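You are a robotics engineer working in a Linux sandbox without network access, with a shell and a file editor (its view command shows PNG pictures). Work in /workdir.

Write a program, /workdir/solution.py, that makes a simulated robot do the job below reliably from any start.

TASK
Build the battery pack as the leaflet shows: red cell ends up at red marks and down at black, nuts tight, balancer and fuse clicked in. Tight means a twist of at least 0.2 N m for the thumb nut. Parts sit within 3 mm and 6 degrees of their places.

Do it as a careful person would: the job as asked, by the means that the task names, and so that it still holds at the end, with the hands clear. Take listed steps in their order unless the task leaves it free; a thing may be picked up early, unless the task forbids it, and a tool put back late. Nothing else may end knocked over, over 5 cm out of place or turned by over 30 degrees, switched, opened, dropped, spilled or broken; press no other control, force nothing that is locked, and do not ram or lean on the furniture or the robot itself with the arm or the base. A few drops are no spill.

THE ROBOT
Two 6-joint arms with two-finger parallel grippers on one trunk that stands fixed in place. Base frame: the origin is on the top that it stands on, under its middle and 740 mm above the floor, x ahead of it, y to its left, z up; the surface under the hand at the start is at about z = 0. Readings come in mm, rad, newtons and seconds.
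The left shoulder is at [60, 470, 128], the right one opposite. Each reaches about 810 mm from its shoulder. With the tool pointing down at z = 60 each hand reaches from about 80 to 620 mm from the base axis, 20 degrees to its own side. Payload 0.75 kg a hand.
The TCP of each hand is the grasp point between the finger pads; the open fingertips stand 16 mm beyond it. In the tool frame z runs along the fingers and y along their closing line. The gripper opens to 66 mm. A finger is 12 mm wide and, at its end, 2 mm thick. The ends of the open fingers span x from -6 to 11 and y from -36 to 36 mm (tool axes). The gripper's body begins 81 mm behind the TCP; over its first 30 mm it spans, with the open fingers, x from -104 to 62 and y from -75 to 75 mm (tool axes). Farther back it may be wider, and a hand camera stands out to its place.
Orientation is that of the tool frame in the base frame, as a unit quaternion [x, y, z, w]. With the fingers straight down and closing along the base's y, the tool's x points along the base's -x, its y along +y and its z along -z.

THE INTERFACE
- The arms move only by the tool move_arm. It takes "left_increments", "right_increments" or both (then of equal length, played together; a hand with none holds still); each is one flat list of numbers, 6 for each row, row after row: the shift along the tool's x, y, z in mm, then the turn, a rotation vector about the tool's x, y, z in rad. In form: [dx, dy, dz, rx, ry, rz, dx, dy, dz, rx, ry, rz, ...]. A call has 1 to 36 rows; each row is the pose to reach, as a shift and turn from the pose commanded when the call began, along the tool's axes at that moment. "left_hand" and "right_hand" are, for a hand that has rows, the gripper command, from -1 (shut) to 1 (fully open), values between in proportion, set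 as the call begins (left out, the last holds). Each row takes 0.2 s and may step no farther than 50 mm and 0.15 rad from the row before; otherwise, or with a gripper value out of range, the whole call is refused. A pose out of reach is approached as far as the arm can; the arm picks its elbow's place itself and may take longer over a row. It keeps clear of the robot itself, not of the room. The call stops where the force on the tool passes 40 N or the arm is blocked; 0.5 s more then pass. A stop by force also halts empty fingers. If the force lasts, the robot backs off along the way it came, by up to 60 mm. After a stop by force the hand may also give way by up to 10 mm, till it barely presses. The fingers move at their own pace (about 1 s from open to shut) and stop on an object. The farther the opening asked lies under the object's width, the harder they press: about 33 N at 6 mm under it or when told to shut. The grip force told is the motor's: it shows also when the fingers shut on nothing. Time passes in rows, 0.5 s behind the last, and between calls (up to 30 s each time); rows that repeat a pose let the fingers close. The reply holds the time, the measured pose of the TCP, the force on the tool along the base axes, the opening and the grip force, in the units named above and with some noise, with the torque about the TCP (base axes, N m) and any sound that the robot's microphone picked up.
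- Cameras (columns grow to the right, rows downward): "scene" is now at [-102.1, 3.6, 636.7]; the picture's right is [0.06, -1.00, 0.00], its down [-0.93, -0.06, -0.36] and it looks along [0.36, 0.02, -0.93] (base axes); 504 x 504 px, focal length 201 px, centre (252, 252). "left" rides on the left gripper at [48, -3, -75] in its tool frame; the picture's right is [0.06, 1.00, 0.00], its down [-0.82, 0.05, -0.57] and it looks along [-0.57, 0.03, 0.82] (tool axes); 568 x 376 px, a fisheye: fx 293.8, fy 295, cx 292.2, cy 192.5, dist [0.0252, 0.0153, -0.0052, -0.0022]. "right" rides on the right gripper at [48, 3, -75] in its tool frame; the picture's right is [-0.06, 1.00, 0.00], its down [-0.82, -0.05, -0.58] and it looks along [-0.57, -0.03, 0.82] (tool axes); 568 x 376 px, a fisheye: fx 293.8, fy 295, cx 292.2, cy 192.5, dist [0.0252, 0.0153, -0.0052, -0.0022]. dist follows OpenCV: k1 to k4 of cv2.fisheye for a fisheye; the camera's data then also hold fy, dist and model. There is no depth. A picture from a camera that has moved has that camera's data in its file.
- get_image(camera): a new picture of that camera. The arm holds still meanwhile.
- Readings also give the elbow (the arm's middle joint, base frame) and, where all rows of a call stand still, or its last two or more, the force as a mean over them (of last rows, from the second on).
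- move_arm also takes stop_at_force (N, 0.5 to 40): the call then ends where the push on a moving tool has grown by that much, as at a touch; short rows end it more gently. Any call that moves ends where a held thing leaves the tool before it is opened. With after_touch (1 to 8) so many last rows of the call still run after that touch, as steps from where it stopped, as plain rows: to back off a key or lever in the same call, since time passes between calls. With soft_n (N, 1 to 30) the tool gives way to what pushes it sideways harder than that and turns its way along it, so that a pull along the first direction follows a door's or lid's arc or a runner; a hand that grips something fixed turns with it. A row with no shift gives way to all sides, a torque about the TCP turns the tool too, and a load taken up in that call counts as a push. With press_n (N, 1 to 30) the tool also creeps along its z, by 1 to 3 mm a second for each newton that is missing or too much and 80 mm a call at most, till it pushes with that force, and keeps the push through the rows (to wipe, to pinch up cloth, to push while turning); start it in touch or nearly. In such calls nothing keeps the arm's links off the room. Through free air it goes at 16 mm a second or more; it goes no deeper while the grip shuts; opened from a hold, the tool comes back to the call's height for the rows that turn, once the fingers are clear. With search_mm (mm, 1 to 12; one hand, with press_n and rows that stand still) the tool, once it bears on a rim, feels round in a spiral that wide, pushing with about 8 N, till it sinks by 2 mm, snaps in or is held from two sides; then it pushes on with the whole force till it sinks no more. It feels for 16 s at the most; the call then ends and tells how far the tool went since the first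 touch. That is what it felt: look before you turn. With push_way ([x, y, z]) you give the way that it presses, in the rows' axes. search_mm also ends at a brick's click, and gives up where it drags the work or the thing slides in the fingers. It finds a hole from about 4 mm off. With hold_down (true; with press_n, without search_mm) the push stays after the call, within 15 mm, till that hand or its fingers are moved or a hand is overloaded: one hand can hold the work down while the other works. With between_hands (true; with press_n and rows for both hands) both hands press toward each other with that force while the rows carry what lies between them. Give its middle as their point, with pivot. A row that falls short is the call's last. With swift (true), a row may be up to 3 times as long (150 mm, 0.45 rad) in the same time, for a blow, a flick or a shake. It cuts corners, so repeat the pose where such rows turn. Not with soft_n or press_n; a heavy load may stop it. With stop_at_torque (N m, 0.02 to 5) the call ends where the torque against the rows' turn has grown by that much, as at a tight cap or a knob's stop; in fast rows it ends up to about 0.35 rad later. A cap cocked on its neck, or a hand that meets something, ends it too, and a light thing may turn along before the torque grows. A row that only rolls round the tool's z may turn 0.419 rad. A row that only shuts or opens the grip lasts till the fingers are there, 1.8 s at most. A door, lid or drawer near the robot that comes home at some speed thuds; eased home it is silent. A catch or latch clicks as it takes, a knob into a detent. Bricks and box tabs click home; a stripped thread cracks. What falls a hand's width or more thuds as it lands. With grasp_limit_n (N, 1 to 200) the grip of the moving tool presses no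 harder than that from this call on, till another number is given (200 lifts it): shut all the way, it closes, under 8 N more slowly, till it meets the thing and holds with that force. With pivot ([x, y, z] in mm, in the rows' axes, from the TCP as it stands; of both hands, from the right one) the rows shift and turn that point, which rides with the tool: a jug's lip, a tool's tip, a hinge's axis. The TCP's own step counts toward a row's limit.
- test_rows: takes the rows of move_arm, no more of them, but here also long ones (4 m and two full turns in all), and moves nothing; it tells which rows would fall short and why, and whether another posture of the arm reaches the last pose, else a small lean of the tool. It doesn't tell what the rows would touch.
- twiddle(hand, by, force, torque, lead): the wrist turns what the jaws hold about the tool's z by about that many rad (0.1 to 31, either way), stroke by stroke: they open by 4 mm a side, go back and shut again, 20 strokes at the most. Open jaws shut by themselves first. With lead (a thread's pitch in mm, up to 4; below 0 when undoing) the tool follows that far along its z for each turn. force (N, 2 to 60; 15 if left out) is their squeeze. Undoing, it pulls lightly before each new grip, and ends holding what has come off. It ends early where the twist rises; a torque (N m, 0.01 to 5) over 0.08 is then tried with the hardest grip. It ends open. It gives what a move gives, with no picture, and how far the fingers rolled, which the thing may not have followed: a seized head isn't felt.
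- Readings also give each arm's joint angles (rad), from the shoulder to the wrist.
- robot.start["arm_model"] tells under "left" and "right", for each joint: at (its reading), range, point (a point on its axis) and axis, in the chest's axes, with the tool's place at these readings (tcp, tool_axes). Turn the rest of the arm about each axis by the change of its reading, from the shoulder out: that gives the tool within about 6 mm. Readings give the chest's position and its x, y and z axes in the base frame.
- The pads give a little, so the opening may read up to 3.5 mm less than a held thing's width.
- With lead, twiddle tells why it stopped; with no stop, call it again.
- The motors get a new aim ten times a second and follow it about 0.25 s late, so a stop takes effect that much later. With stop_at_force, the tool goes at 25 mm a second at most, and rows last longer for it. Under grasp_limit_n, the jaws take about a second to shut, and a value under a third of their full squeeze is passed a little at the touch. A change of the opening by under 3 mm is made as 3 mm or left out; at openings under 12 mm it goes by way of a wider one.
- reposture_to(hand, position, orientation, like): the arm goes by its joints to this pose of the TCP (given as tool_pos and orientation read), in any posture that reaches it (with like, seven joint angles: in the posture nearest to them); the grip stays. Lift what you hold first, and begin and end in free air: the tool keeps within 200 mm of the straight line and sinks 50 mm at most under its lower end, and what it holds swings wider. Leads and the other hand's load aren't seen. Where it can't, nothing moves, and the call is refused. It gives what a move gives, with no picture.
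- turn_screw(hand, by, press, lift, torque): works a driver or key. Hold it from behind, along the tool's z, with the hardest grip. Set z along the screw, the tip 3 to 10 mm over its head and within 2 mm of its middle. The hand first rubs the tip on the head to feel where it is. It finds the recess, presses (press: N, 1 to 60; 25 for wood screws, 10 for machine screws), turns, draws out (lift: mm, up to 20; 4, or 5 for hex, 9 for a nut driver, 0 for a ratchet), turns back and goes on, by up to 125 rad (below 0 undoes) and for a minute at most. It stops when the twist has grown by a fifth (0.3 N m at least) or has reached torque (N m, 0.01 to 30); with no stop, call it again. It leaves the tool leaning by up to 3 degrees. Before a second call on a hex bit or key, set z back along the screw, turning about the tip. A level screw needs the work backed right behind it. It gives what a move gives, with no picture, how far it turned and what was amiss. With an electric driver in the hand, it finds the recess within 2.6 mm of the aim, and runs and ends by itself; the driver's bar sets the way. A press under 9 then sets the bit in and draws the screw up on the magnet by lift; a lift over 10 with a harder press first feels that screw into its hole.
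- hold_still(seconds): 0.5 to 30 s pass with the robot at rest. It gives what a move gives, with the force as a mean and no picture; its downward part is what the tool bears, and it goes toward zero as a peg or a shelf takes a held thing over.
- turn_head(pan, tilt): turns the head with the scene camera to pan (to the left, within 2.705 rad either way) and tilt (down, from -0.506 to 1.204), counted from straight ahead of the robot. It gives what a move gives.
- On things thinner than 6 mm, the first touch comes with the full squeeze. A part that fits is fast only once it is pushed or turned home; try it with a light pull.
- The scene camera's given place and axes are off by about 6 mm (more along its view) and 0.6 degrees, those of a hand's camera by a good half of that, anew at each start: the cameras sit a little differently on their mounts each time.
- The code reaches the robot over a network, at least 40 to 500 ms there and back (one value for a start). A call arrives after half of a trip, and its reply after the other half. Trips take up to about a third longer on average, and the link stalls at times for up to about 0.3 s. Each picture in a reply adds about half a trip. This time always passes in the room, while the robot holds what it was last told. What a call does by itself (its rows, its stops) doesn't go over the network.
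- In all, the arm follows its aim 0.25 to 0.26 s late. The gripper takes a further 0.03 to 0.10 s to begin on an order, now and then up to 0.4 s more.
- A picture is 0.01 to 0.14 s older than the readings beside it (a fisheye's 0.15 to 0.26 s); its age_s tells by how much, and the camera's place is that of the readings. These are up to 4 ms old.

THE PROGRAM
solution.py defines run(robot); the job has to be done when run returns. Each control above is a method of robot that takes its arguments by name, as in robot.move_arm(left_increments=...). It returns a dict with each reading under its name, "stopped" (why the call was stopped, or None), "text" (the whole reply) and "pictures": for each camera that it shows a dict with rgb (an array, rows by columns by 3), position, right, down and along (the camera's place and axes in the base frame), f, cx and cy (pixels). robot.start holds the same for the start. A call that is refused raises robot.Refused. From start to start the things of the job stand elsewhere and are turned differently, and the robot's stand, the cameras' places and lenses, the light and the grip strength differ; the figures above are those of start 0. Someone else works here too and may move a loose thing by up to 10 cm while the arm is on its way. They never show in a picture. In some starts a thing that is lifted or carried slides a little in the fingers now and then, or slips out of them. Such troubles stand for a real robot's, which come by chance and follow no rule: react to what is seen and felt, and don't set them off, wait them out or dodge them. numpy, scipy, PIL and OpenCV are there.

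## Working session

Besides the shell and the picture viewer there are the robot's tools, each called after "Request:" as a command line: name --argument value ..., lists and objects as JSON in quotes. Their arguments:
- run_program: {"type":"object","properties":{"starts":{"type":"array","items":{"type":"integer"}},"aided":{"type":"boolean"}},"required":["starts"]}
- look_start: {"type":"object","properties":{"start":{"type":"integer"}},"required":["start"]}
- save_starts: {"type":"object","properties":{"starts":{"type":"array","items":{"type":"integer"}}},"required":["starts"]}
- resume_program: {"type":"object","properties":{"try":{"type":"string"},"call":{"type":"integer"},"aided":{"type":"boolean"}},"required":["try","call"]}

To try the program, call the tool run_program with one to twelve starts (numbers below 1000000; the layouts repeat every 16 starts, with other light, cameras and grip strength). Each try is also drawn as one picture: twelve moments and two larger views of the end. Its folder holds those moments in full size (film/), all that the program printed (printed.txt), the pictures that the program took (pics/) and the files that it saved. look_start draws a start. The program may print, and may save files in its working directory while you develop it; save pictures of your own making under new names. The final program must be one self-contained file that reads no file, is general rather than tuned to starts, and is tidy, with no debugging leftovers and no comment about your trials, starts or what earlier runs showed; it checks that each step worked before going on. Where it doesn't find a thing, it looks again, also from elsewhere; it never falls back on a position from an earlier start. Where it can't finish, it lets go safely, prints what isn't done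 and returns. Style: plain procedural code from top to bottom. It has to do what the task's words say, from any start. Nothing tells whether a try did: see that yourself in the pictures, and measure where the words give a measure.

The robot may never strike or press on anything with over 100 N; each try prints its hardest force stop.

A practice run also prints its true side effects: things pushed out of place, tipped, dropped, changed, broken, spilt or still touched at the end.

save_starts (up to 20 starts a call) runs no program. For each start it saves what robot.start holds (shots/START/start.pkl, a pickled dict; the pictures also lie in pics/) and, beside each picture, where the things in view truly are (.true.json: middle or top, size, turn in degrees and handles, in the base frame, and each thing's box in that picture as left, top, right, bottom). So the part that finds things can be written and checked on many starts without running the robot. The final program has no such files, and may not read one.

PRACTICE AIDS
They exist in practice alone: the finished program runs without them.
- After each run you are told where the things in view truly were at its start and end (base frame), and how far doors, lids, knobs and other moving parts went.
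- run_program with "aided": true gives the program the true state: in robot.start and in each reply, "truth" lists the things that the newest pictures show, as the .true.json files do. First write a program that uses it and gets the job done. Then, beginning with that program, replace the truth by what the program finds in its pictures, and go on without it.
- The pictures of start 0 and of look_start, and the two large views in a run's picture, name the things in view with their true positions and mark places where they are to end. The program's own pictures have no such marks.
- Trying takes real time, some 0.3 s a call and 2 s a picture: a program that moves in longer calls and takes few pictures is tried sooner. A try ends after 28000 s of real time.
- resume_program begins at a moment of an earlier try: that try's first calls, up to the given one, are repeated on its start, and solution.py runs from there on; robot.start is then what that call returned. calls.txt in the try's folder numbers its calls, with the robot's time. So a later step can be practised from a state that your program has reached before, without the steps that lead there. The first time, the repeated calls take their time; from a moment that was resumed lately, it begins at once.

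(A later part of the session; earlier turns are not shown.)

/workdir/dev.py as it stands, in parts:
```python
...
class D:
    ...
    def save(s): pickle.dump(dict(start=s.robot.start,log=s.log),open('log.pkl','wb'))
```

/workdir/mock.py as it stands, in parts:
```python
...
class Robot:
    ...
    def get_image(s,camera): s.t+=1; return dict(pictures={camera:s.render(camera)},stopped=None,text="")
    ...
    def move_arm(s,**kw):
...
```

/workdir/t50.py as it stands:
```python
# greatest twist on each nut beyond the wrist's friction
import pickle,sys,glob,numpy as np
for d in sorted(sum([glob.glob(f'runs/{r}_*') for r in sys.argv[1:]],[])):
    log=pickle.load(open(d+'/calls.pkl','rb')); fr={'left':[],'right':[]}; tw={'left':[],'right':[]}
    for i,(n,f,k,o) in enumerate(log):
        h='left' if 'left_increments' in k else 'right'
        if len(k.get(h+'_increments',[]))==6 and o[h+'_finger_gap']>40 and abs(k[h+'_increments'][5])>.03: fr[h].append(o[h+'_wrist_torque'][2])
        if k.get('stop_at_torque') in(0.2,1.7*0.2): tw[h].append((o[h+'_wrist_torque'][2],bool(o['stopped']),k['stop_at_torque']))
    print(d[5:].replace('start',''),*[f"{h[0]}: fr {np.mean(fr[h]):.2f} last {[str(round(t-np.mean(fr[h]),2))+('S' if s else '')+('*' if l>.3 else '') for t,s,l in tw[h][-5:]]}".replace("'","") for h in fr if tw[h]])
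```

```bash
cd /workdir; python3 t50.py 031; sed -n 360,372p src/f_job.py; cat src/c_belief.py
```

```text
031_52 l: fr 0.10 last [-0.26S, 0.1*, 0.21*, 0.32*, 0.13*] r: fr 0.10 last [0.27, 0.03*, 0.19*, 0.3*, 0.21*]
031_53 l: fr 0.13 last [-0.3S, 0.26*, 0.17*, 0.22*, 0.14*] r: fr 0.08 last [0.33, 0.26*, 0.21*, 0.17*, 0.28*]
031_54 l: fr 0.10 last [-0.25S, 0.31*, 0.16*, 0.32*, 0.19*] r: fr 0.10 last [0.27, 0.27*, 0.05*, 0.28*, 0.11*]
031_55 l: fr 0.10 last [-0.27S, 0.22*, 0.12*, 0.33*, 0.22*] r: fr 0.11 last [0.29, 0.4*, 0.15*, 0.28*, -0.07*]
031_56 l: fr 0.11 last [-0.25S, 0.24*, 0.31*, 0.24*, 0.14*] r: fr 0.10 last [0.22, 0.07*, 0.18*, 0.3*, 0.17*]
031_57 l: fr 0.11 last [-0.32S, 0.08*, 0.09*, 0.41*, 0.34*] r: fr 0.09 last [-0.28S, 0.4*, 0.19*, 0.4*, -0.02*]
031_58 l: fr 0.10 last [-0.31S, 0.28*, 0.16*, 0.39*, 0.29*] r: fr 0.11 last [0.37, 0.09*, 0.41*, 0.24*, 0.14*]
031_59
031_60 l: fr 0.14 last [0.35, 0.51*, 0.1*, 0.22*, 0.3*] r: fr 0.10 last [-0.28S, 0.3*, 0.37*, 0.12*, 0.36*]
031_61 l: fr 0.11 last [-0.3S, 0.3*, 0.2*, 0.38*, 0.27*] r: fr 0.13 last [0.36, 0.11, 0.42, 0.17*, -0.36S*]
031_62 l: fr 0.11 last [-0.31S, 0.09*, 0.07*, 0.26*, 0.12*] r: fr 0.11 last [0.36, 0.11*, 0.36*, 0.12*, 0.32*]
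031_63 l: fr 0.09 last [-0.3S, 0.17*, 0.07*, 0.32*, 0.04*] r: fr 0.12 last [-0.35S, 0.03*, 0.43*, 0.06*, 0.1*]
            if not see(take_view(taker), name, least=0.4) and back:
                raise Setback(f"the {name} isn't seen in the other hand")
            go(taker, place(name) @ hold @ pose((0, 0, -back)), pace=10)
        shut_on(taker, name, way.grip)
        set_grip(giver, 50)
    finally:
        empty = other(S.carrier[name])
        go(empty, place(empty) @ pose((0, 0, -70)), pace=15)
        park(empty)


def fetch(name, seat):
    """Gets a part into a hand that can put it in its seat, and returns that hand."""


# ---------------------------------------------------------------- where everything is, and how surely
# One Kalman filter holds the pose of each camera and thing on what carries it, and for each hand
# how far its joints truly are from their readings.

NODES = list(HANDS) + ["left camera", "right camera", "scene camera"] + THINGS
NOWHERE = pose((0, 0, -5000))


def block(name):
    return slice(6 * NODES.index(name), 6 * NODES.index(name) + 6)


def doubt(side, height, tilt, yaw):
    """A covariance from deviations in mm and degrees."""
    return np.diag(np.array([side, side, height, tilt * DEG, tilt * DEG, yaw * DEG]) ** 2)


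def place(name):
    if name is None:
        return np.eye(4)
    if name in HANDS:
        return true_pose(name, S.joints[name])
    return place(S.carrier[name]) @ S.pose[name]


def relative(viewer, name):
    return inverse(place(viewer)) @ place(name)


def known():
    return [name for name in THINGS if place(name)[2, 3] > NOWHERE[2, 3] / 2]


def family(name):
    """A thing and all that it carries."""
    return [name] + [member for child in THINGS if S.carrier[child] == name for member in family(child)]


def put(name, T, carrier, spread):
    """Begins anew with a thing at a pose on its carrier."""
    S.pose[name], S.carrier[name] = T, carrier
    S.cov[block(name)] = S.cov[:, block(name)] = 0
    loosen(name, spread)


def loosen(name, spread):
    S.cov[block(name), block(name)] += spread


def lever(name, T):
    """How a pose that rides with the named thing moves, along its own axes, with a step of the whole state."""
    A = np.zeros((6, len(S.cov)))
    while name:
        axes = T[:3, :3].T @ place(S.carrier[name])[:3, :3]
        arm = (T[:3, 3] - place(name)[:3, 3]) @ T[:3, :3]
        A[:, block(name)] = np.block([[axes, np.cross(axes.T, arm).T], [np.zeros((3, 3)), axes]])
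        if name in HANDS:
            A[:, block(name)] = A[:, block(name)] @ forward(name, S.joints[name])[1]
        name = S.carrier[name]
    return A


def link(viewer, name):
    return lever(name, place(name)) - lever(viewer, place(name))


def carry(name, carrier):
    """Lets a thing ride on another carrier from now on."""
    T, change = relative(carrier, name), np.eye(len(S.cov))
    change[block(name)] = np.kron(np.eye(2), T[:3, :3]) @ link(carrier, name)
    S.pose[name], S.carrier[name], S.cov = T, carrier, change @ S.cov @ change.T


def gain_of(viewer, name):
    A = link(viewer, name)
    spread = A @ S.cov @ A.T + 1e-12 * np.eye(6)
    return S.cov @ A.T @ inverse(spread), spread


def follow(viewer, name, gain, goal):
    """Moves the state by the likeliest way till the thing stands at that pose to the viewer."""
    for _ in range(3):
        step = gain @ apart(np.eye(4), inverse(relative(viewer, name)) @ goal)
        S.pose = {node: (np.add if node in HANDS else moved)(T, step[block(node)]) for node, T in S.pose.items()}


def sharpen(gain, spread, information):
    S.cov = S.cov - gain @ (spread - inverse(inverse(spread) + information)) @ gain.T
    S.cov = (S.cov + S.cov.T) / 2


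def forget_offsets(hand):
    put(hand, np.zeros(6), None, np.diag(np.array([0.5, 0.6, 0.7, 2.3, 2.3, 2.5]) * DEG) ** 2)


def drift(hand):
    """The joints' offsets change as the arm moves."""
    size = min(0.0003 + 0.012 * np.linalg.norm(S.joints[hand] - S.judged[hand]), 0.025)
    loosen(hand, np.diag(size * np.array([0.35, 0.35, 0.45, 1, 1, 1])) ** 2)
    S.judged[hand] = S.joints[hand]


# ---------------------------------------------------------------- seeing

def camera_pose(picture):
    T = pose(picture["position"])
    T[:3, :3] = Rotation.from_matrix(np.transpose([picture["right"], picture["down"], picture["along"]])).as_matrix()
    return T


def tints(rgb):
    """Brightness and two damped differences of colour."""
    mixed = np.float32(rgb) @ np.float32([[1 / 6, 1, 0.5], [1 / 6, -1, 0.5], [1 / 6, 0, -1]])
    mixed[..., 1:] = 90 * np.tanh(mixed[..., 1:] / 90)
    return mixed


def finger_outline(side, gap):
    return (FINGER + (0, gap / 2, 0)) * (1, side, 1)


def make_view(source, picture):
    view = {key: picture[key] for key in ("f", "fy", "cx", "cy", "dist") if key in picture}
    rgb = np.float32(picture["rgb"])
    view.update(camera=source + " camera", image=cv2.GaussianBlur(rgb, (0, 0), 0.6),
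                tints=tints(cv2.GaussianBlur(rgb, (0, 0), 1.2)))
    hidden = np.ones(rgb.shape[:2], np.uint8)
    hidden[1:-1, 1:-1] = 0
    if source in HANDS:
        for side in (1, -1):
            corners = finger_outline(side, S.gap[source])
            corners[0] += 0.6 * (corners[0] - corners[1])
            corners[4] += 0.3 * (corners[4] - corners[3])
            pixels = to_pixels(view, apply(inverse(S.pose[view["camera"]]), corners))
            cv2.fillPoly(hidden, [np.int32(np.r_[pixels, [[side * 2000, 2000], [side * 2000, pixels[0, 1]]]])], 1)
    for hand in HANDS:
        drift(hand)
    view["free"] = 1 - cv2.dilate(hidden, np.ones((5, 5), np.uint8))
    return view


def take_view(source):
    return make_view(source, S.robot.get_image(camera=source)["pictures"][source])


def scenery(names):
    return [(form_of(name), place(name)) for name in names]


def patch(view, name, shown, count=300):
    """Points on and round a thing (in its own frame), and the tints that the camera should see there."""
    form, eye = form_of(name), place(view["camera"])[:3, 3]
    margin = np.clip(0.2 * min((form["high"] - form["low"])[:2]), 4, 10)
    edges = np.vstack([apply(T, member["edges"][:, :3]) for member, T in scenery(family(name))])
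    points = S.random.choice(edges, count) + S.random.normal(0, margin, (count, 3))
    rays, reach = unit(points - eye), np.linalg.norm(points - eye, axis=1)
    depth, colour = cast(scenery(shown), eye, rays)
    points = eye + rays * np.where(abs(depth - reach) < 30, depth, reach)[:, None]
    return apply(inverse(place(name)), points), tints(colour[:, 0])


def likeness(view, points, expected):
    """For each set of points (camera frame), how well the picture's tints there go with the expected ones."""
    pixels = to_pixels(view, np.float32(points))
    weight = np.float32(pick_up(view["free"], pixels))[..., None]
    total = weight.sum(1, keepdims=True) + 1e-6
    seen = pick_up(view["tints"], pixels)
    seen, expected = ((t - (t * weight).sum(1, keepdims=True) / total) * weight for t in (seen, expected))
    a, b, both = ((t * u).sum((1, 2)) for t, u in ((seen, seen), (expected, expected), (seen, expected)))
    return both / np.sqrt((a + 0.15 * b) * b + 1) * np.minimum(1, total[:, 0, 0] / 60)


def rough_step(expected, spread, rate):
    """The step from an expected pose, within its spread, that a rating of poses likes best."""
    middle, width, root = np.zeros(6), 1.3 * np.eye(6), np.linalg.cholesky(spread)
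    for count in (1500, 400, 300, 300):
        draws = middle + S.random.normal(size=(count, 6)) @ width.T
        steps = draws @ root.T
        turns = expected[:3, :3] @ Rotation.from_rotvec(steps[:, 3:]).as_matrix()
        score = rate(turns, apply(expected, steps[:, :3])) - 0.004 * (draws ** 2).sum(1)
        best = draws[np.argsort(-score)[:20]]
        middle = best[0]
        width = np.linalg.cholesky(0.6 * (best - middle).T @ (best - middle) / len(best) + 1e-5 * np.eye(6))
    return root @ middle


def matching_step(view, name, spread):
    points, colours = patch(view, name, known())
    return rough_step(relative(view["camera"], name), spread, lambda turns, shifts: likeness(
        view, points @ turns.transpose(0, 2, 1) + shifts[:, None], colours))


def fine_step(view, expected, spread, step, span, edges, colour_steps):
    """Draws edge points to the picture's edges: the better step, its information, how many points count
    and the share of them that fit."""
    pixels, normals, slopes = edge_pixels(view, expected @ pose(step[:3], step[3:]), edges)
    off, clear = nearest_edges(view, pixels, normals, colour_steps, span)
    H = np.einsum("ni,nij->nj", normals, slopes)
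    off = off + H @ step
    for _ in range(5):
        weight = clear / (1 + ((off - H @ step) / (0.2 + span / 4)) ** 2) ** 2 * 4 / (1 + len(off) / 150)
        information = (H.T * weight) @ H
        step = np.linalg.solve(information + inverse(spread), (H.T * weight) @ off)
    found, due = (clear > 0.4) & (abs(off - H @ step) < 1), np.linalg.norm(colour_steps[:, -1], axis=1) > 30
    count = max(10, (found | due).sum())
    return SimpleNamespace(step=step, information=information, count=count, share=found.sum() / count)


def best_fit(view, name, starts, rounds):
    """Refines each of some steps from a thing's expected pose, in rounds of ever nearer edges, and returns the best."""
    camera, before, fits = view["camera"], S.pose, []
    expected, (gain, spread) = relative(camera, name), gain_of(camera, name)
    for step in starts:
        for spans in rounds:
            follow(camera, name, gain, expected @ pose(step[:3], step[3:]))
            edges, colour_steps = visible_edges(view, place(camera), form_of(name), place(name), scenery(known()))
            if len(edges) < 15:
                break
            for span in spans:
                match = fine_step(view, expected, spread, step, span, edges, colour_steps)
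                step = match.step
        else:
            fits.append(match)
    S.pose = before
    return max(fits, key=lambda match: match.share - 0.004 * match.step @ inverse(spread) @ match.step, default=None)


def fit(view, name, search=True):
    """The best fit of a thing to a picture, as a step from its expected pose; None if it can't be in sight.
    A poor fit may have caught on shadows, so it is tried again from a few pixels to each side."""
    spread = gain_of(view["camera"], name)[1]
    pixels, _, slopes = edge_pixels(view, relative(view["camera"], name), form_of(name)["edges"][::7])
    slopes = slopes[is_free(view, pixels)]
    if len(slopes) < 4:
        return None
    blur = np.sqrt(np.einsum("nai,ij,naj->n", slopes, spread, slopes).mean())
    starts = [np.zeros(6)] + ([matching_step(view, name, spread)] if search and blur > 2.5 else [])
    match = best_fit(view, name, starts, [(6, 4, 3)] * int(blur > 1.2) + [(3, 2, 2)])
    if search and match and match.share < 0.8 and S.carrier[name] not in HANDS:
        slope = slopes.mean(0)
        hops = 4 * np.linalg.solve(slope @ spread @ slope.T, slope @ spread)
        match = best_fit(view, name, match.step + np.vstack([np.zeros(6), hops, -hops]), [(3, 2, 2)])
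    return match


def see(view, name, search=True, least=0.5):
    """Takes in where a picture shows a thing, and tells whether it does show it.
    A loose thing that is far from where it was expected has been moved."""
    camera, match = view["camera"], fit(view, name, search)
    if not match or match.share < least:
        return False
    if S.carrier[name] not in HANDS + ("base",) and match.step @ inverse(gain_of(camera, name)[1]) @ match.step > 16:
        loosen(name, doubt(20, 0, 0, 8))
    take_in(camera, name, match)
    return True


def take_in(camera, name, match):
    gain, spread = gain_of(camera, name)
    follow(camera, name, gain, relative(camera, name) @ pose(match.step[:3], match.step[3:]))
    sharpen(gain, spread, match.information)


def sight(view, name, least=0.5):
    """Sees a thing where it is expected, or else where a nudge may have left it."""
    cov = S.cov.copy()
    if see(view, name, least=least):
        return True
    loosen(name, doubt(5, 0.5, 0.3, 3))
    if see(view, name, least=least + 0.1):
        return True
    S.cov = cov
    return False


def fit_fingers(hand, view):
    """The fit of a hand's fingers to a picture from its own camera."""
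    camera = hand + " camera"
    edges = np.vstack([line_points(*finger_outline(side, S.gap[hand])[[i, i + 1]]) * (1, 1, 1, side, side, side)
                       for side in (1, -1) for i in (0, 2, 3)])
    expected, spread = relative(camera, hand), gain_of(camera, hand)[1]
    normals = edge_pixels(view, expected, edges)[1]

    def dark_inside(turns, shifts):
        pixels = to_pixels(view, edges[:, :3] @ turns.transpose(0, 2, 1) + shifts[:, None])
        inner, outer = (pick_up(view["image"], pixels + k * normals).mean(2) + 40 for k in (-3, 3))
        return np.clip(np.log(outer / inner), -0.5, 0.5).mean(1) * 2

    step = rough_step(expected, spread, dark_inside)
    for span in (6, 4, 3, 2, 2):
        match = fine_step(view, expected, spread, step, span, edges, np.full((len(edges), 1, 3), 120.0))
        step = match.step
    return match


def grid(middle, half_x, half_y, spacing):
    x, y = np.meshgrid(np.arange(-half_x, half_x + 1, spacing), np.arange(-half_y, half_y + 1, spacing))
    return apply(middle, np.c_[x.ravel(), y.ravel(), np.zeros(x.size)])


def covers(name, points, margin=0.0):
    """Which points lie over or under a thing's outline."""
    form, own = form_of(name), apply(inverse(place(name)), points)
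    return ((own > form["low"] - margin) & (own < form["high"] + margin))[..., :2].all(-1)


def proof(view, name, least):
    """How strongly a picture speaks for a thing at its pose: by the edge points that fit beyond chance.
    It doesn't if too small a share fits, or if it lacks the tints that the thing adds to what lies behind it."""
    eye, match = place(view["camera"])[:3, 3], fit(view, name, search=False)
    if not match or match.share < least:
        return 0
    points, colours = patch(view, name, known())
    rays = unit(apply(place(name), points) - eye)
    behind = tints(cast(scenery([other for other in known() if other not in family(name)]), eye, rays)[1][:, 0])
    behind -= behind.mean(0)
    added = colours - behind * (colours * behind).sum() / ((behind ** 2).sum() + 1)
    if likeness(view, apply(relative(view["camera"], name), points)[None], added)[0] < 0.25:
        return 0
    return (match.share - 0.4) * match.count


def find(view, name, rests, spots, carrier=None, least=0.5, beat=0.0):
    """Looks for a thing in each of some resting poses at each of some spots that nothing else is known to take up.
    Returns the proof for the best of them, or 0 if none beats the proof given."""
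    poses, old_carrier, cov = dict(S.pose), S.carrier[name], S.cov.copy()
    to_camera, to_carrier = inverse(place(view["camera"])), inverse(place(carrier))
    others = [other for other in known() if other not in family(name) + [carrier] and S.carrier[other] not in HANDS]
    for other in others:
        spots = spots[~covers(other, spots) | (spots[:, 2] > middle_of(other)[2])]
    spots = spots[is_free(view, to_pixels(view, apply(to_camera, spots)))]
    scores = np.zeros((len(rests), len(spots)))
    tiles = np.unique(np.round(spots[:, :2] / (0.5 * place(view["camera"])[2, 3])) @ (1, 1000), return_inverse=True)[1]
    for tile in np.unique(tiles):
        for i, rest in enumerate(rests):
            put(name, to_carrier @ shifted(rest, spots[tiles == tile].mean(0)), carrier, 0)
            points, colours = patch(view, name, family(name) + [carrier] * bool(carrier), 200)
            scores[i, tiles == tile] = likeness(view, apply(to_camera, apply(rest, points) + spots[tiles == tile, None]), colours)
    best, spread = (beat, None), doubt(40, 0.5, 0.2, 30)
    for _ in range(5):
        if scores.max(initial=0) < 0.15:
            break
        i, k = np.unravel_index(scores.argmax(), scores.shape)
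        alike = [np.linalg.norm(turn_of(inverse(rest) @ rests[i])) < 0.4 for rest in rests]
        scores[np.ix_(alike, np.linalg.norm(spots - spots[k], axis=1) < 22)] = 0
        put(name, to_carrier @ shifted(rests[i], spots[k]), carrier, spread)
        axes, slack = np.kron(np.eye(2), rests[i][:3, :3]), 2 + max(form_of(name)["high"] - form_of(name)["low"]) / 12
        step = matching_step(view, name, axes.T @ doubt(slack, 0.1, 0.1, 6) @ axes)
        T = S.pose[name] = S.pose[name] @ pose(step[:3], step[3:])
        if not any(covers(other, middle_of(name)) for other in others if kind_of(other) == kind_of(name)):
            best = max(best, (proof(view, name, least), T), key=lambda pair: pair[0])
        S.pose = dict(poses)
    if best[1] is None:
        S.pose, S.carrier[name], S.cov = poses, old_carrier, cov
        return 0
    put(name, best[1], carrier, spread)
    see(view, name, search=False, least=0)
    return best[0]


def middle_of(name):
    return apply(place(name), (form_of(name)["low"] + form_of(name)["high"]) / 2)


def begin(robot):
    """Sets up the state from the first readings."""
    S.robot, S.random = robot, np.random.default_rng(0)
    S.pose, S.carrier, S.cov = {}, {}, np.zeros((6 * len(NODES), 6 * len(NODES)))
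    S.gap, S.joints, S.arm, S.slack, S.taken = {}, {}, {}, {}, {}
    S.heard, S.setbacks, S.built, S.touched, S.pushed = "", 0, {}, set(), set()
    S.haunts, S.friction = {name: {} for name in THINGS}, {hand: [] for hand in HANDS}
    chest = pose(robot.start["chest position"])
    chest[:3, :3] = np.transpose(robot.start["chest axes"])
    for hand in HANDS:
        S.arm[hand], S.slack[hand] = arm_from(robot.start["arm_model"][hand], chest), np.zeros(6)
        mount = inverse(S.arm[hand].tool) @ camera_pose(robot.start["pictures"][hand])
        S.taken[hand] = downward(aside(hand), 0)
        forget_offsets(hand)
        put(hand + " camera", mount, hand, doubt(4.5, 4.5, 0.35, 0.35))
    note(robot.start)
    S.judged, S.aim = dict(S.joints), dict(S.joints)
    for name in THINGS:
        put(name, NOWHERE, None, 0)
    put("scene camera", camera_pose(robot.start["pictures"]["scene"]), None, doubt(5, 7, 0.5, 0.5))
```

```bash
cd /workdir; cp -r src src_old11; cat > exp11.py <<'EOF'
import numpy as np
def run(robot):
    r=robot.start
    h='left' if 15<r['left_finger_gap']<45 else 'right'
    def show(tag,r):
        extra=[l for l in r['text'].split('\n') if not l.startswith(('left','right','time','chest','head'))]
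        print(tag,'t',r['time_s'],'p',r[h+'_tool_pos'],'j',r[h+'_joint angles'][-1],'F',r[h+'_contact_force'],'T',r[h+'_wrist_torque'],'gap',r[h+'_finger_gap'],'grip',r[h+'_grasp_force'],r['stopped'],' '.join(extra)[:400])
    def truth():
        r=robot.get_image(camera=h)
        print('   TRUE',[(t['name'],t['centre'],t['yaw']) for t in r['truth'] if t['name'] in('thumb nut','pack base')])
    def mv(rows,**k):
        return robot.move_arm(**{h+'_increments':np.ravel(rows).tolist()},**k)
    print(h); show('start',r); truth()
    for i in range(14):
        show('roll',mv([[0,0,0,0,0,0.07],[0,0,0,0,0,0.14]]))
        if i%4==3: truth()
    truth()
    show('open',mv([[0]*6]*2,**{h+'_hand':42/33-1}))
    show('back',mv([[0,0,0,0,0,-0.4*(i+1)] for i in range(5)]))
    truth()
    show('twiddle',robot.twiddle(hand=h,by=3.0,force=40,torque=0.3)); truth()
    show('twiddle',robot.twiddle(hand=h,by=3.0,force=60,torque=0.3,lead=1.0)); truth()
    show('twiddle',robot.twiddle(hand=h,by=3.0,force=60,torque=0.5,lead=1.0)); truth()
EOF
cp exp11.py solution.py
```

```text
(no output)
```

Request:
resume_program --try "032_start71" --call 626 --aided true

```text
start 71: the program ran to its end; ended at 1411 s after 28 calls; force stops 0; side effects: none; picture: runs/033_start71/film.png
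truly, at the start (base frame, mm): pack base middle [209.0, 47.0, 58.0], turned -76.0 degrees; round cell middle [259.0, 353.0, 40.0], turned -56.0 degrees; round cell middle [183.0, 364.0, 40.0], turned -6.0 degrees; round cell middle [242.0, 278.0, 40.0], turned 44.0 degrees; round cell middle [288.0, 310.0, 40.0], turned 94.0 degrees; round cell middle [213.0, 321.0, 40.0], turned 144.0 degrees; round cell middle [230.0, 396.0, 40.0], turned -166.0 degrees; cell frame middle [19.0, 198.0, 12.0], turned -83.0 degrees; clamp bar middle [23.0, -211.0, 5.0], turned -80.0 degrees; cell link middle [165.0, -171.0, 15.0], turned -101.0 degrees; cell link middle [155.0, -242.0, 15.0], turned -97.0 degrees; cell link middle [146.0, -314.0, 15.0], turned -93.0 degrees; thumb nut middle [238.0, -299.0, 15.0], turned -98.0 degrees; thumb nut middle [198.0, -339.0, 15.0], turned -98.0 degrees; balancer module middle [245.0, -179.0, 30.0], turned -98.0 degrees; fuse middle [236.0, -241.0, 26.0], turned -98.0 degrees
truly, at the end (base frame, mm): pack base middle [209.0, 47.0, 58.0], turned -76.0 degrees; round cell middle [241.0, 9.0, 50.0], turned -106.0 degrees; round cell middle [234.0, 38.0, 50.0], turned -87.0 degrees; round cell middle [212.0, 126.0, 50.0], turned 24.0 degrees; round cell middle [220.0, 96.0, 50.0], turned 58.0 degrees; round cell middle [227.0, 67.0, 50.0], turned 124.0 degrees; round cell middle [249.0, -20.0, 50.0], turned -146.0 degrees; cell frame middle [230.0, 53.0, 84.0], turned -76.0 degrees; clamp bar middle [230.0, 52.0, 104.0], turned -76.0 degrees; cell link middle [245.0, -5.0, 92.0], turned -76.0 degrees; thumb nut middle [204.0, 157.0, 116.0], turned 8.0 degrees; thumb nut middle [256.0, -52.0, 116.0], turned 95.0 degrees; balancer module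 middle [245.0, -179.0, 30.0], turned -98.0 degrees; fuse middle [236.0, -241.0, 26.0], turned -98.0 degrees; cell carrier middle [235.0, 337.0, 12.0], turned -56.0 degrees; pack parts board middle [195.0, -248.0, 11.0], turned -98.0 degrees
, 2.0] T [0.07, 0.06, 0.13] gap 25.2 grip 25.0 None 
roll t 1318.1 p [202.9, 160.4, 130.2] j -1.086 F [-0.1, -2.2, 1.9] T [-0.02, -0.03, 0.12] gap 25.2 grip 25.3 None 
   TRUE [('pack base', [209.0, 47.0, 58.0], -76.0), ('thumb nut', [205.0, 158.0, 116.0], -158.0), ('thumb nut', [256.0, -52.0, 116.0], 95.0)]
roll t 1319.9 p [203.0, 160.4, 130.2] j -1.227 F [1.5, -3.8, 3.2] T [0.08, 0.11, 0.12] gap 25.2 grip 24.7 None 
roll t 1321.1 p [202.9, 160.3, 130.2] j -1.368 F [0.6, -3.3, 1.4] T [0.03, 0.05, 0.13] gap 25.2 grip 25.0 None 
roll t 1322.3 p [203.0, 160.1, 130.2] j -1.51 F [0.8, -1.5, 2.6] T [-0.07, -0.13, 0.04] gap 25.2 grip 25.2 None 
roll t 1323.5 p [203.1, 160.0, 130.2] j -1.648 F [-1.6, 1.2, -1.3] T [-0.21, -0.07, 0.12] gap 25.2 grip 25.3 None 
   TRUE [('pack base', [209.0, 47.0, 58.0], -76.0), ('thumb nut', [205.0, 158.0, 116.0], 170.0), ('thumb nut', [256.0, -52.0, 116.0], 95.0)]
roll t 1325.2 p [203.0, 160.0, 130.3] j -1.794 F [-2.2, 2.2, 0.4] T [-0.15, -0.17, 0.09] gap 25.2 grip 24.8 None 
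roll t 1326.3 p [202.7, 159.9, 130.3] j -1.934 F [-0.4, 1.2, -0.2] T [-0.14, -0.13, 0.06] gap 25.2 grip 24.8 None 
   TRUE [('pack base', [209.0, 47.0, 58.0], -76.0), ('thumb nut', [204.0, 158.0, 116.0], 154.0), ('thumb nut', [256.0, -52.0, 116.0], 95.0)]
open t 1328.3 p [202.2, 160.5, 130.1] j -1.934 F [-0.8, 0.3, 1.6] T [-0.08, -0.13, 0.02] gap 42.2 grip 0.0 None 
back t 1330.2 p [202.5, 160.5, 129.7] j 0.054 F [0.8, -1.0, 1.2] T [0.06, -0.07, -0.11] gap 42.2 grip 0.1 None 
   TRUE [('pack base', [209.0, 47.0, 58.0], -76.0), ('thumb nut', [204.0, 158.0, 116.0], 154.0), ('thumb nut', [256.0, -52.0, 116.0], 95.0)]
twiddle t 1356.9 p [202.6, 160.3, 129.6] j -0.833 F [-1.4, 4.2, 0.0] T [0.07, 0.08, 0.1] gap 65.9 grip 0.0 None fingers rolled: 3.002 strokes: 3
   TRUE [('pack base', [209.0, 47.0, 58.0], -76.0), ('thumb nut', [204.0, 157.0, 116.0], -13.0), ('thumb nut', [256.0, -52.0, 116.0], 95.0)]
twiddle t 1374.5 p [200.9, 158.6, 129.7] j -1.723 F [1.7, -4.7, 0.5] T [-0.04, -0.11, 0.09] gap 38.5 grip 0.1 None fingers rolled: 3.002 strokes: 3
   TRUE [('pack base', [209.0, 47.0, 58.0], -76.0), ('thumb nut', [204.0, 157.0, 116.0], 178.0), ('thumb nut', [256.0, -52.0, 116.0], 95.0)]
twiddle t 1410.5 p [201.3, 158.5, 130.2] j -1.538 F [1.6, -2.9, -0.4] T [0.03, 0.07, 0.11] gap 65.9 grip 0.1 None fingers rolled: 3.002 strokes: 3
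   TRUE [('pack base', [209.0, 47.0, 58.0], -76.0), ('thumb nut', [204.0, 157.0, 116.0], 8.0), ('thumb nut', [256.0, -52.0, 116.0], 95.0)]
```

```bash
cd /workdir; cat runs/033_start71/printed.txt | cut -c1-250; ls runs/033_start71/pics | tail -20; ls runs/032_start71/pics | grep png | tr '\n' ' '
```

```text
left
start t 1307.6 p [201.1, 159.8, 130.3] j 0.03 F [-0.1, -1.5, 4.9] T [0.12, 0.08, 0.01] gap 25.2 grip 24.5 None 
   TRUE [('pack base', [209.0, 47.0, 58.0], -76.0), ('thumb nut', [204.0, 157.0, 116.0], -94.0), ('thumb nut', [256.0, -52.0, 116.0], 95.0)]
roll t 1309.3 p [201.2, 159.6, 130.3] j -0.106 F [0.6, -2.5, 3.8] T [0.05, 0.16, 0.11] gap 25.2 grip 24.7 None 
roll t 1310.6 p [201.5, 159.8, 130.3] j -0.251 F [-1.6, 1.3, 0.1] T [-0.09, -0.14, 0.09] gap 25.2 grip 25.0 None 
roll t 1311.7 p [202.2, 160.4, 130.2] j -0.393 F [-0.1, -1.5, 1.1] T [-0.1, -0.15, 0.05] gap 25.2 grip 25.1 None 
roll t 1312.9 p [202.3, 160.8, 130.2] j -0.524 F [-1.1, 0.8, 0.7] T [-0.06, 0.07, 0.14] gap 25.2 grip 24.6 None 
   TRUE [('pack base', [209.0, 47.0, 58.0], -76.0), ('thumb nut', [205.0, 158.0, 116.0], -125.0), ('thumb nut', [256.0, -52.0, 116.0], 95.0)]
roll t 1314.5 p [202.5, 160.8, 130.2] j -0.665 F [0.2, -1.4, 3.0] T [0.05, 0.08, 0.11] gap 25.2 grip 24.6 None 
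roll t 1315.7 p [202.7, 160.4, 130.2] j -0.808 F [-0.4, 1.9, 2.7] T [-0.06, -0.15, 0.09] gap 25.2 grip 25.6 None 
roll t 1316.9 p [202.7, 160.5, 130.2] j -0.948 F [-0.5, -1.1, 2.0] T [0.07, 0.06, 0.13] gap 25.2 grip 25.0 None 
roll t 1318.1 p [202.9, 160.4, 130.2] j -1.086 F [-0.1, -2.2, 1.9] T [-0.02, -0.03, 0.12] gap 25.2 grip 25.3 None 
   TRUE [('pack base', [209.0, 47.0, 58.0], -76.0), ('thumb nut', [205.0, 158.0, 116.0], -158.0), ('thumb nut', [256.0, -52.0, 116.0], 95.0)]
roll t 1319.9 p [203.0, 160.4, 130.2] j -1.227 F [1.5, -3.8, 3.2] T [0.08, 0.11, 0.12] gap 25.2 grip 24.7 None 
roll t 1321.1 p [202.9, 160.3, 130.2] j -1.368 F [0.6, -3.3, 1.4] T [0.03, 0.05, 0.13] gap 25.2 grip 25.0 None 
roll t 1322.3 p [203.0, 160.1, 130.2] j -1.51 F [0.8, -1.5, 2.6] T [-0.07, -0.13, 0.04] gap 25.2 grip 25.2 None 
roll t 1323.5 p [203.1, 160.0, 130.2] j -1.648 F [-1.6, 1.2, -1.3] T [-0.21, -0.07, 0.12] gap 25.2 grip 25.3 None 
   TRUE [('pack base', [209.0, 47.0, 58.0], -76.0), ('thumb nut', [205.0, 158.0, 116.0], 170.0), ('thumb nut', [256.0, -52.0, 116.0], 95.0)]
roll t 1325.2 p [203.0, 160.0, 130.3] j -1.794 F [-2.2, 2.2, 0.4] T [-0.15, -0.17, 0.09] gap 25.2 grip 24.8 None 
roll t 1326.3 p [202.7, 159.9, 130.3] j -1.934 F [-0.4, 1.2, -0.2] T [-0.14, -0.13, 0.06] gap 25.2 grip 24.8 None 
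   TRUE [('pack base', [209.0, 47.0, 58.0], -76.0), ('thumb nut', [204.0, 158.0, 116.0], 154.0), ('thumb nut', [256.0, -52.0, 116.0], 95.0)]
open t 1328.3 p [202.2, 160.5, 130.1] j -1.934 F [-0.8, 0.3, 1.6] T [-0.08, -0.13, 0.02] gap 42.2 grip 0.0 None 
back t 1330.2 p [202.5, 160.5, 129.7] j 0.054 F [0.8, -1.0, 1.2] T [0.06, -0.07, -0.11] gap 42.2 grip 0.1 None 
   TRUE [('pack base', [209.0, 47.0, 58.0], -76.0), ('thumb nut', [204.0, 158.0, 116.0], 154.0), ('thumb nut', [256.0, -52.0, 116.0], 95.0)]
twiddle t 1356.9 p [202.6, 160.3, 129.6] j -0.833 F [-1.4, 4.2, 0.0] T [0.07, 0.08, 0.1] gap 65.9 grip 0.0 None fingers rolled: 3.002 strokes: 3
   TRUE [('pack base', [209.0, 47.0, 58.0], -76.0), ('thumb nut', [204.0, 157.0, 116.0], -13.0), ('thumb nut', [256.0, -52.0, 116.0], 95.0)]
twiddle t 1374.5 p [200.9, 158.6, 129.7] j -1.723 F [1.7, -4.7, 0.5] T [-0.04, -0.11, 0.09] gap 38.5 grip 0.1 None fingers rolled: 3.002 strokes: 3
   TRUE [('pack base', [209.0, 47.0, 58.0], -76.0), ('thumb nut', [204.0, 157.0, 116.0], 178.0), ('thumb nut', [256.0, -52.0, 116.0], 95.0)]
twiddle t 1410.5 p [201.3, 158.5, 130.2] j -1.538 F [1.6, -2.9, -0.4] T [0.03, 0.07, 0.11] gap 65.9 grip 0.1 None fingers rolled: 3.002 strokes: 3
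   TRUE [('pack base', [209.0, 47.0, 58.0], -76.0), ('thumb nut', [204.0, 157.0, 116.0], 8.0), ('thumb nut', [256.0, -52.0, 116.0], 95.0)]
682_left.json
682_left.png
687_left.json
687_left.png
693_left.json
693_left.png
698_left.json
698_left.png
701_left.json
701_left.png
704_left.json
704_left.png
706_left.json
706_left.png
708_left.json
708_left.png
711_left.json
711_left.png
000_left.png 000_right.png 000_scene.png 001_left.png 003_left.png 004_right.png 007_right.png 010_right.png 013_left.png 016_left.png 021_left.png 023_left.png 031_left.png 033_left.png 036_left.png 038_left.png 044_left.png 048_left.png 051_left.png 053_left.png 060_left.png 063_left.png 065_left.png 068_left.png 074_left.png 077_left.png 080_left.png 082_left.png 089_left.png 092_left.png 094_left.png 096_left.png 104_left.png 1057_left.png 1059_left.png 108_left.png 110_left.png 113_left.png 1147_left.png 1149_left.png 1191_left.png 1193_left.png 119_left.png 122_left.png 124_left.png 126_left.png 132_left.png 135_left.png 138_left.png 140_left.png 147_left.png 149_left.png 151_left.png 154_left.png 159_left.png 162_left.png 165_left.png 167_left.png 173_left.png 177_left.png 180_right.png 182_right.png 185_right.png 193_right.png 195_right.png 197_right.png 202_right.png 205_right.png 209_left.png 211_left.png 213_left.png 219_left.png 222_left.png 224_left.png 226_left.png 239_left.png 242_left.png 245_right.png 247_right.png 254_right.png 256_right.png 258_right.png 274_right.png 277_right.png 280_right.png 282_right.png 288_right.png 290_right.png 292_right.png 299_right.png 302_right.png 304_right.png 306_right.png 312_right.png 315_right.png 317_right.png 323_right.png 326_right.png 328_right.png 330_right.png 333_right.png 340_right.png 342_right.png 344_right.png 346_right.png 351_right.png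 355_right.png 357_right.png 359_right.png 365_right.png 368_right.png 370_right.png 372_right.png 382_right.png 385_right.png 387_right.png 389_right.png 397_right.png 399_right.png 401_right.png 403_right.png 410_right.png 412_right.png 414_right.png 416_right.png 424_right.png 430_right.png 433_right.png 435_right.png 437_right.png 443_right.png 445_right.png 447_right.png 460_right.png 463_right.png 466_left.png 468_left.png 474_left.png 476_left.png 478_left.png 483_left.png 494_left.png 496_left.png 518_right.png 520_right.png 526_right.png 529_right.png 531_right.png 539_right.png 582_left.png 584_left.png 674_left.png 676_left.png 765_left.png 767_left.png 860_left.png 862_left.png 957_left.png 959_left.png 
```

```bash
cd /workdir; cat mont.py | head -30; python3 - <<'EOF'
from PIL import Image, ImageDraw
import glob
ns=[int(n) for n in "342 344 346 351 355 357 359 365 368 370 372 382 385 387 389 397 399 401 403 410 412 414 416 424 430 433 435 437 443 445 447 460 463 466 468 474 476 478 483 494 496 582 584".split()]
ims=[]
for n in ns[14:]:
    f=glob.glob(f'runs/032_start71/pics/{n:03d}_*.png')[0]
    im=Image.open(f).convert('RGB').resize((340,225)); ImageDraw.Draw(im).text((3,3),f.split('/')[-1],fill=(255,255,0)); ims.append(im)
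W=5; H=(len(ims)+W-1)//W
out=Image.new('RGB',(W*340,H*225))
for i,im in enumerate(ims): out.paste(im,((i%W)*340,(i//W)*225))
out.save('v/out.png')
EOF
```

```text
import sys
from PIL import Image, ImageDraw
def mont(files,out,scale=1.7,cols=2,rot=True,crop=None):
    ims=[]
    for f in files:
        im=Image.open(f).convert('RGB')
        if rot and 'scene' not in f: im=im.rotate(180)
        if crop: im=im.crop(crop)
        im=im.resize((int(im.width*scale),int(im.height*scale)),Image.BICUBIC)
        ImageDraw.Draw(im).text((4,4),f.split('/')[-1],fill=(255,255,0))
        ims.append(im)
    w=max(i.width for i in ims);h=max(i.height for i in ims)
    W=Image.new('RGB',(w*cols,h*((len(ims)+cols-1)//cols)))
    for k,i in enumerate(ims): W.paste(i,((k%cols)*w,(k//cols)*h))
    W.save(out)
if __name__=='__main__':
    run,out,scale,cols=sys.argv[1:5]
    import glob
    files=[]
    for a in sys.argv[5:]:
        files+=sorted(glob.glob(f'{run}/pics/{int(a):03d}_*.png'))
    mont(files,out,float(scale),int(cols))
```

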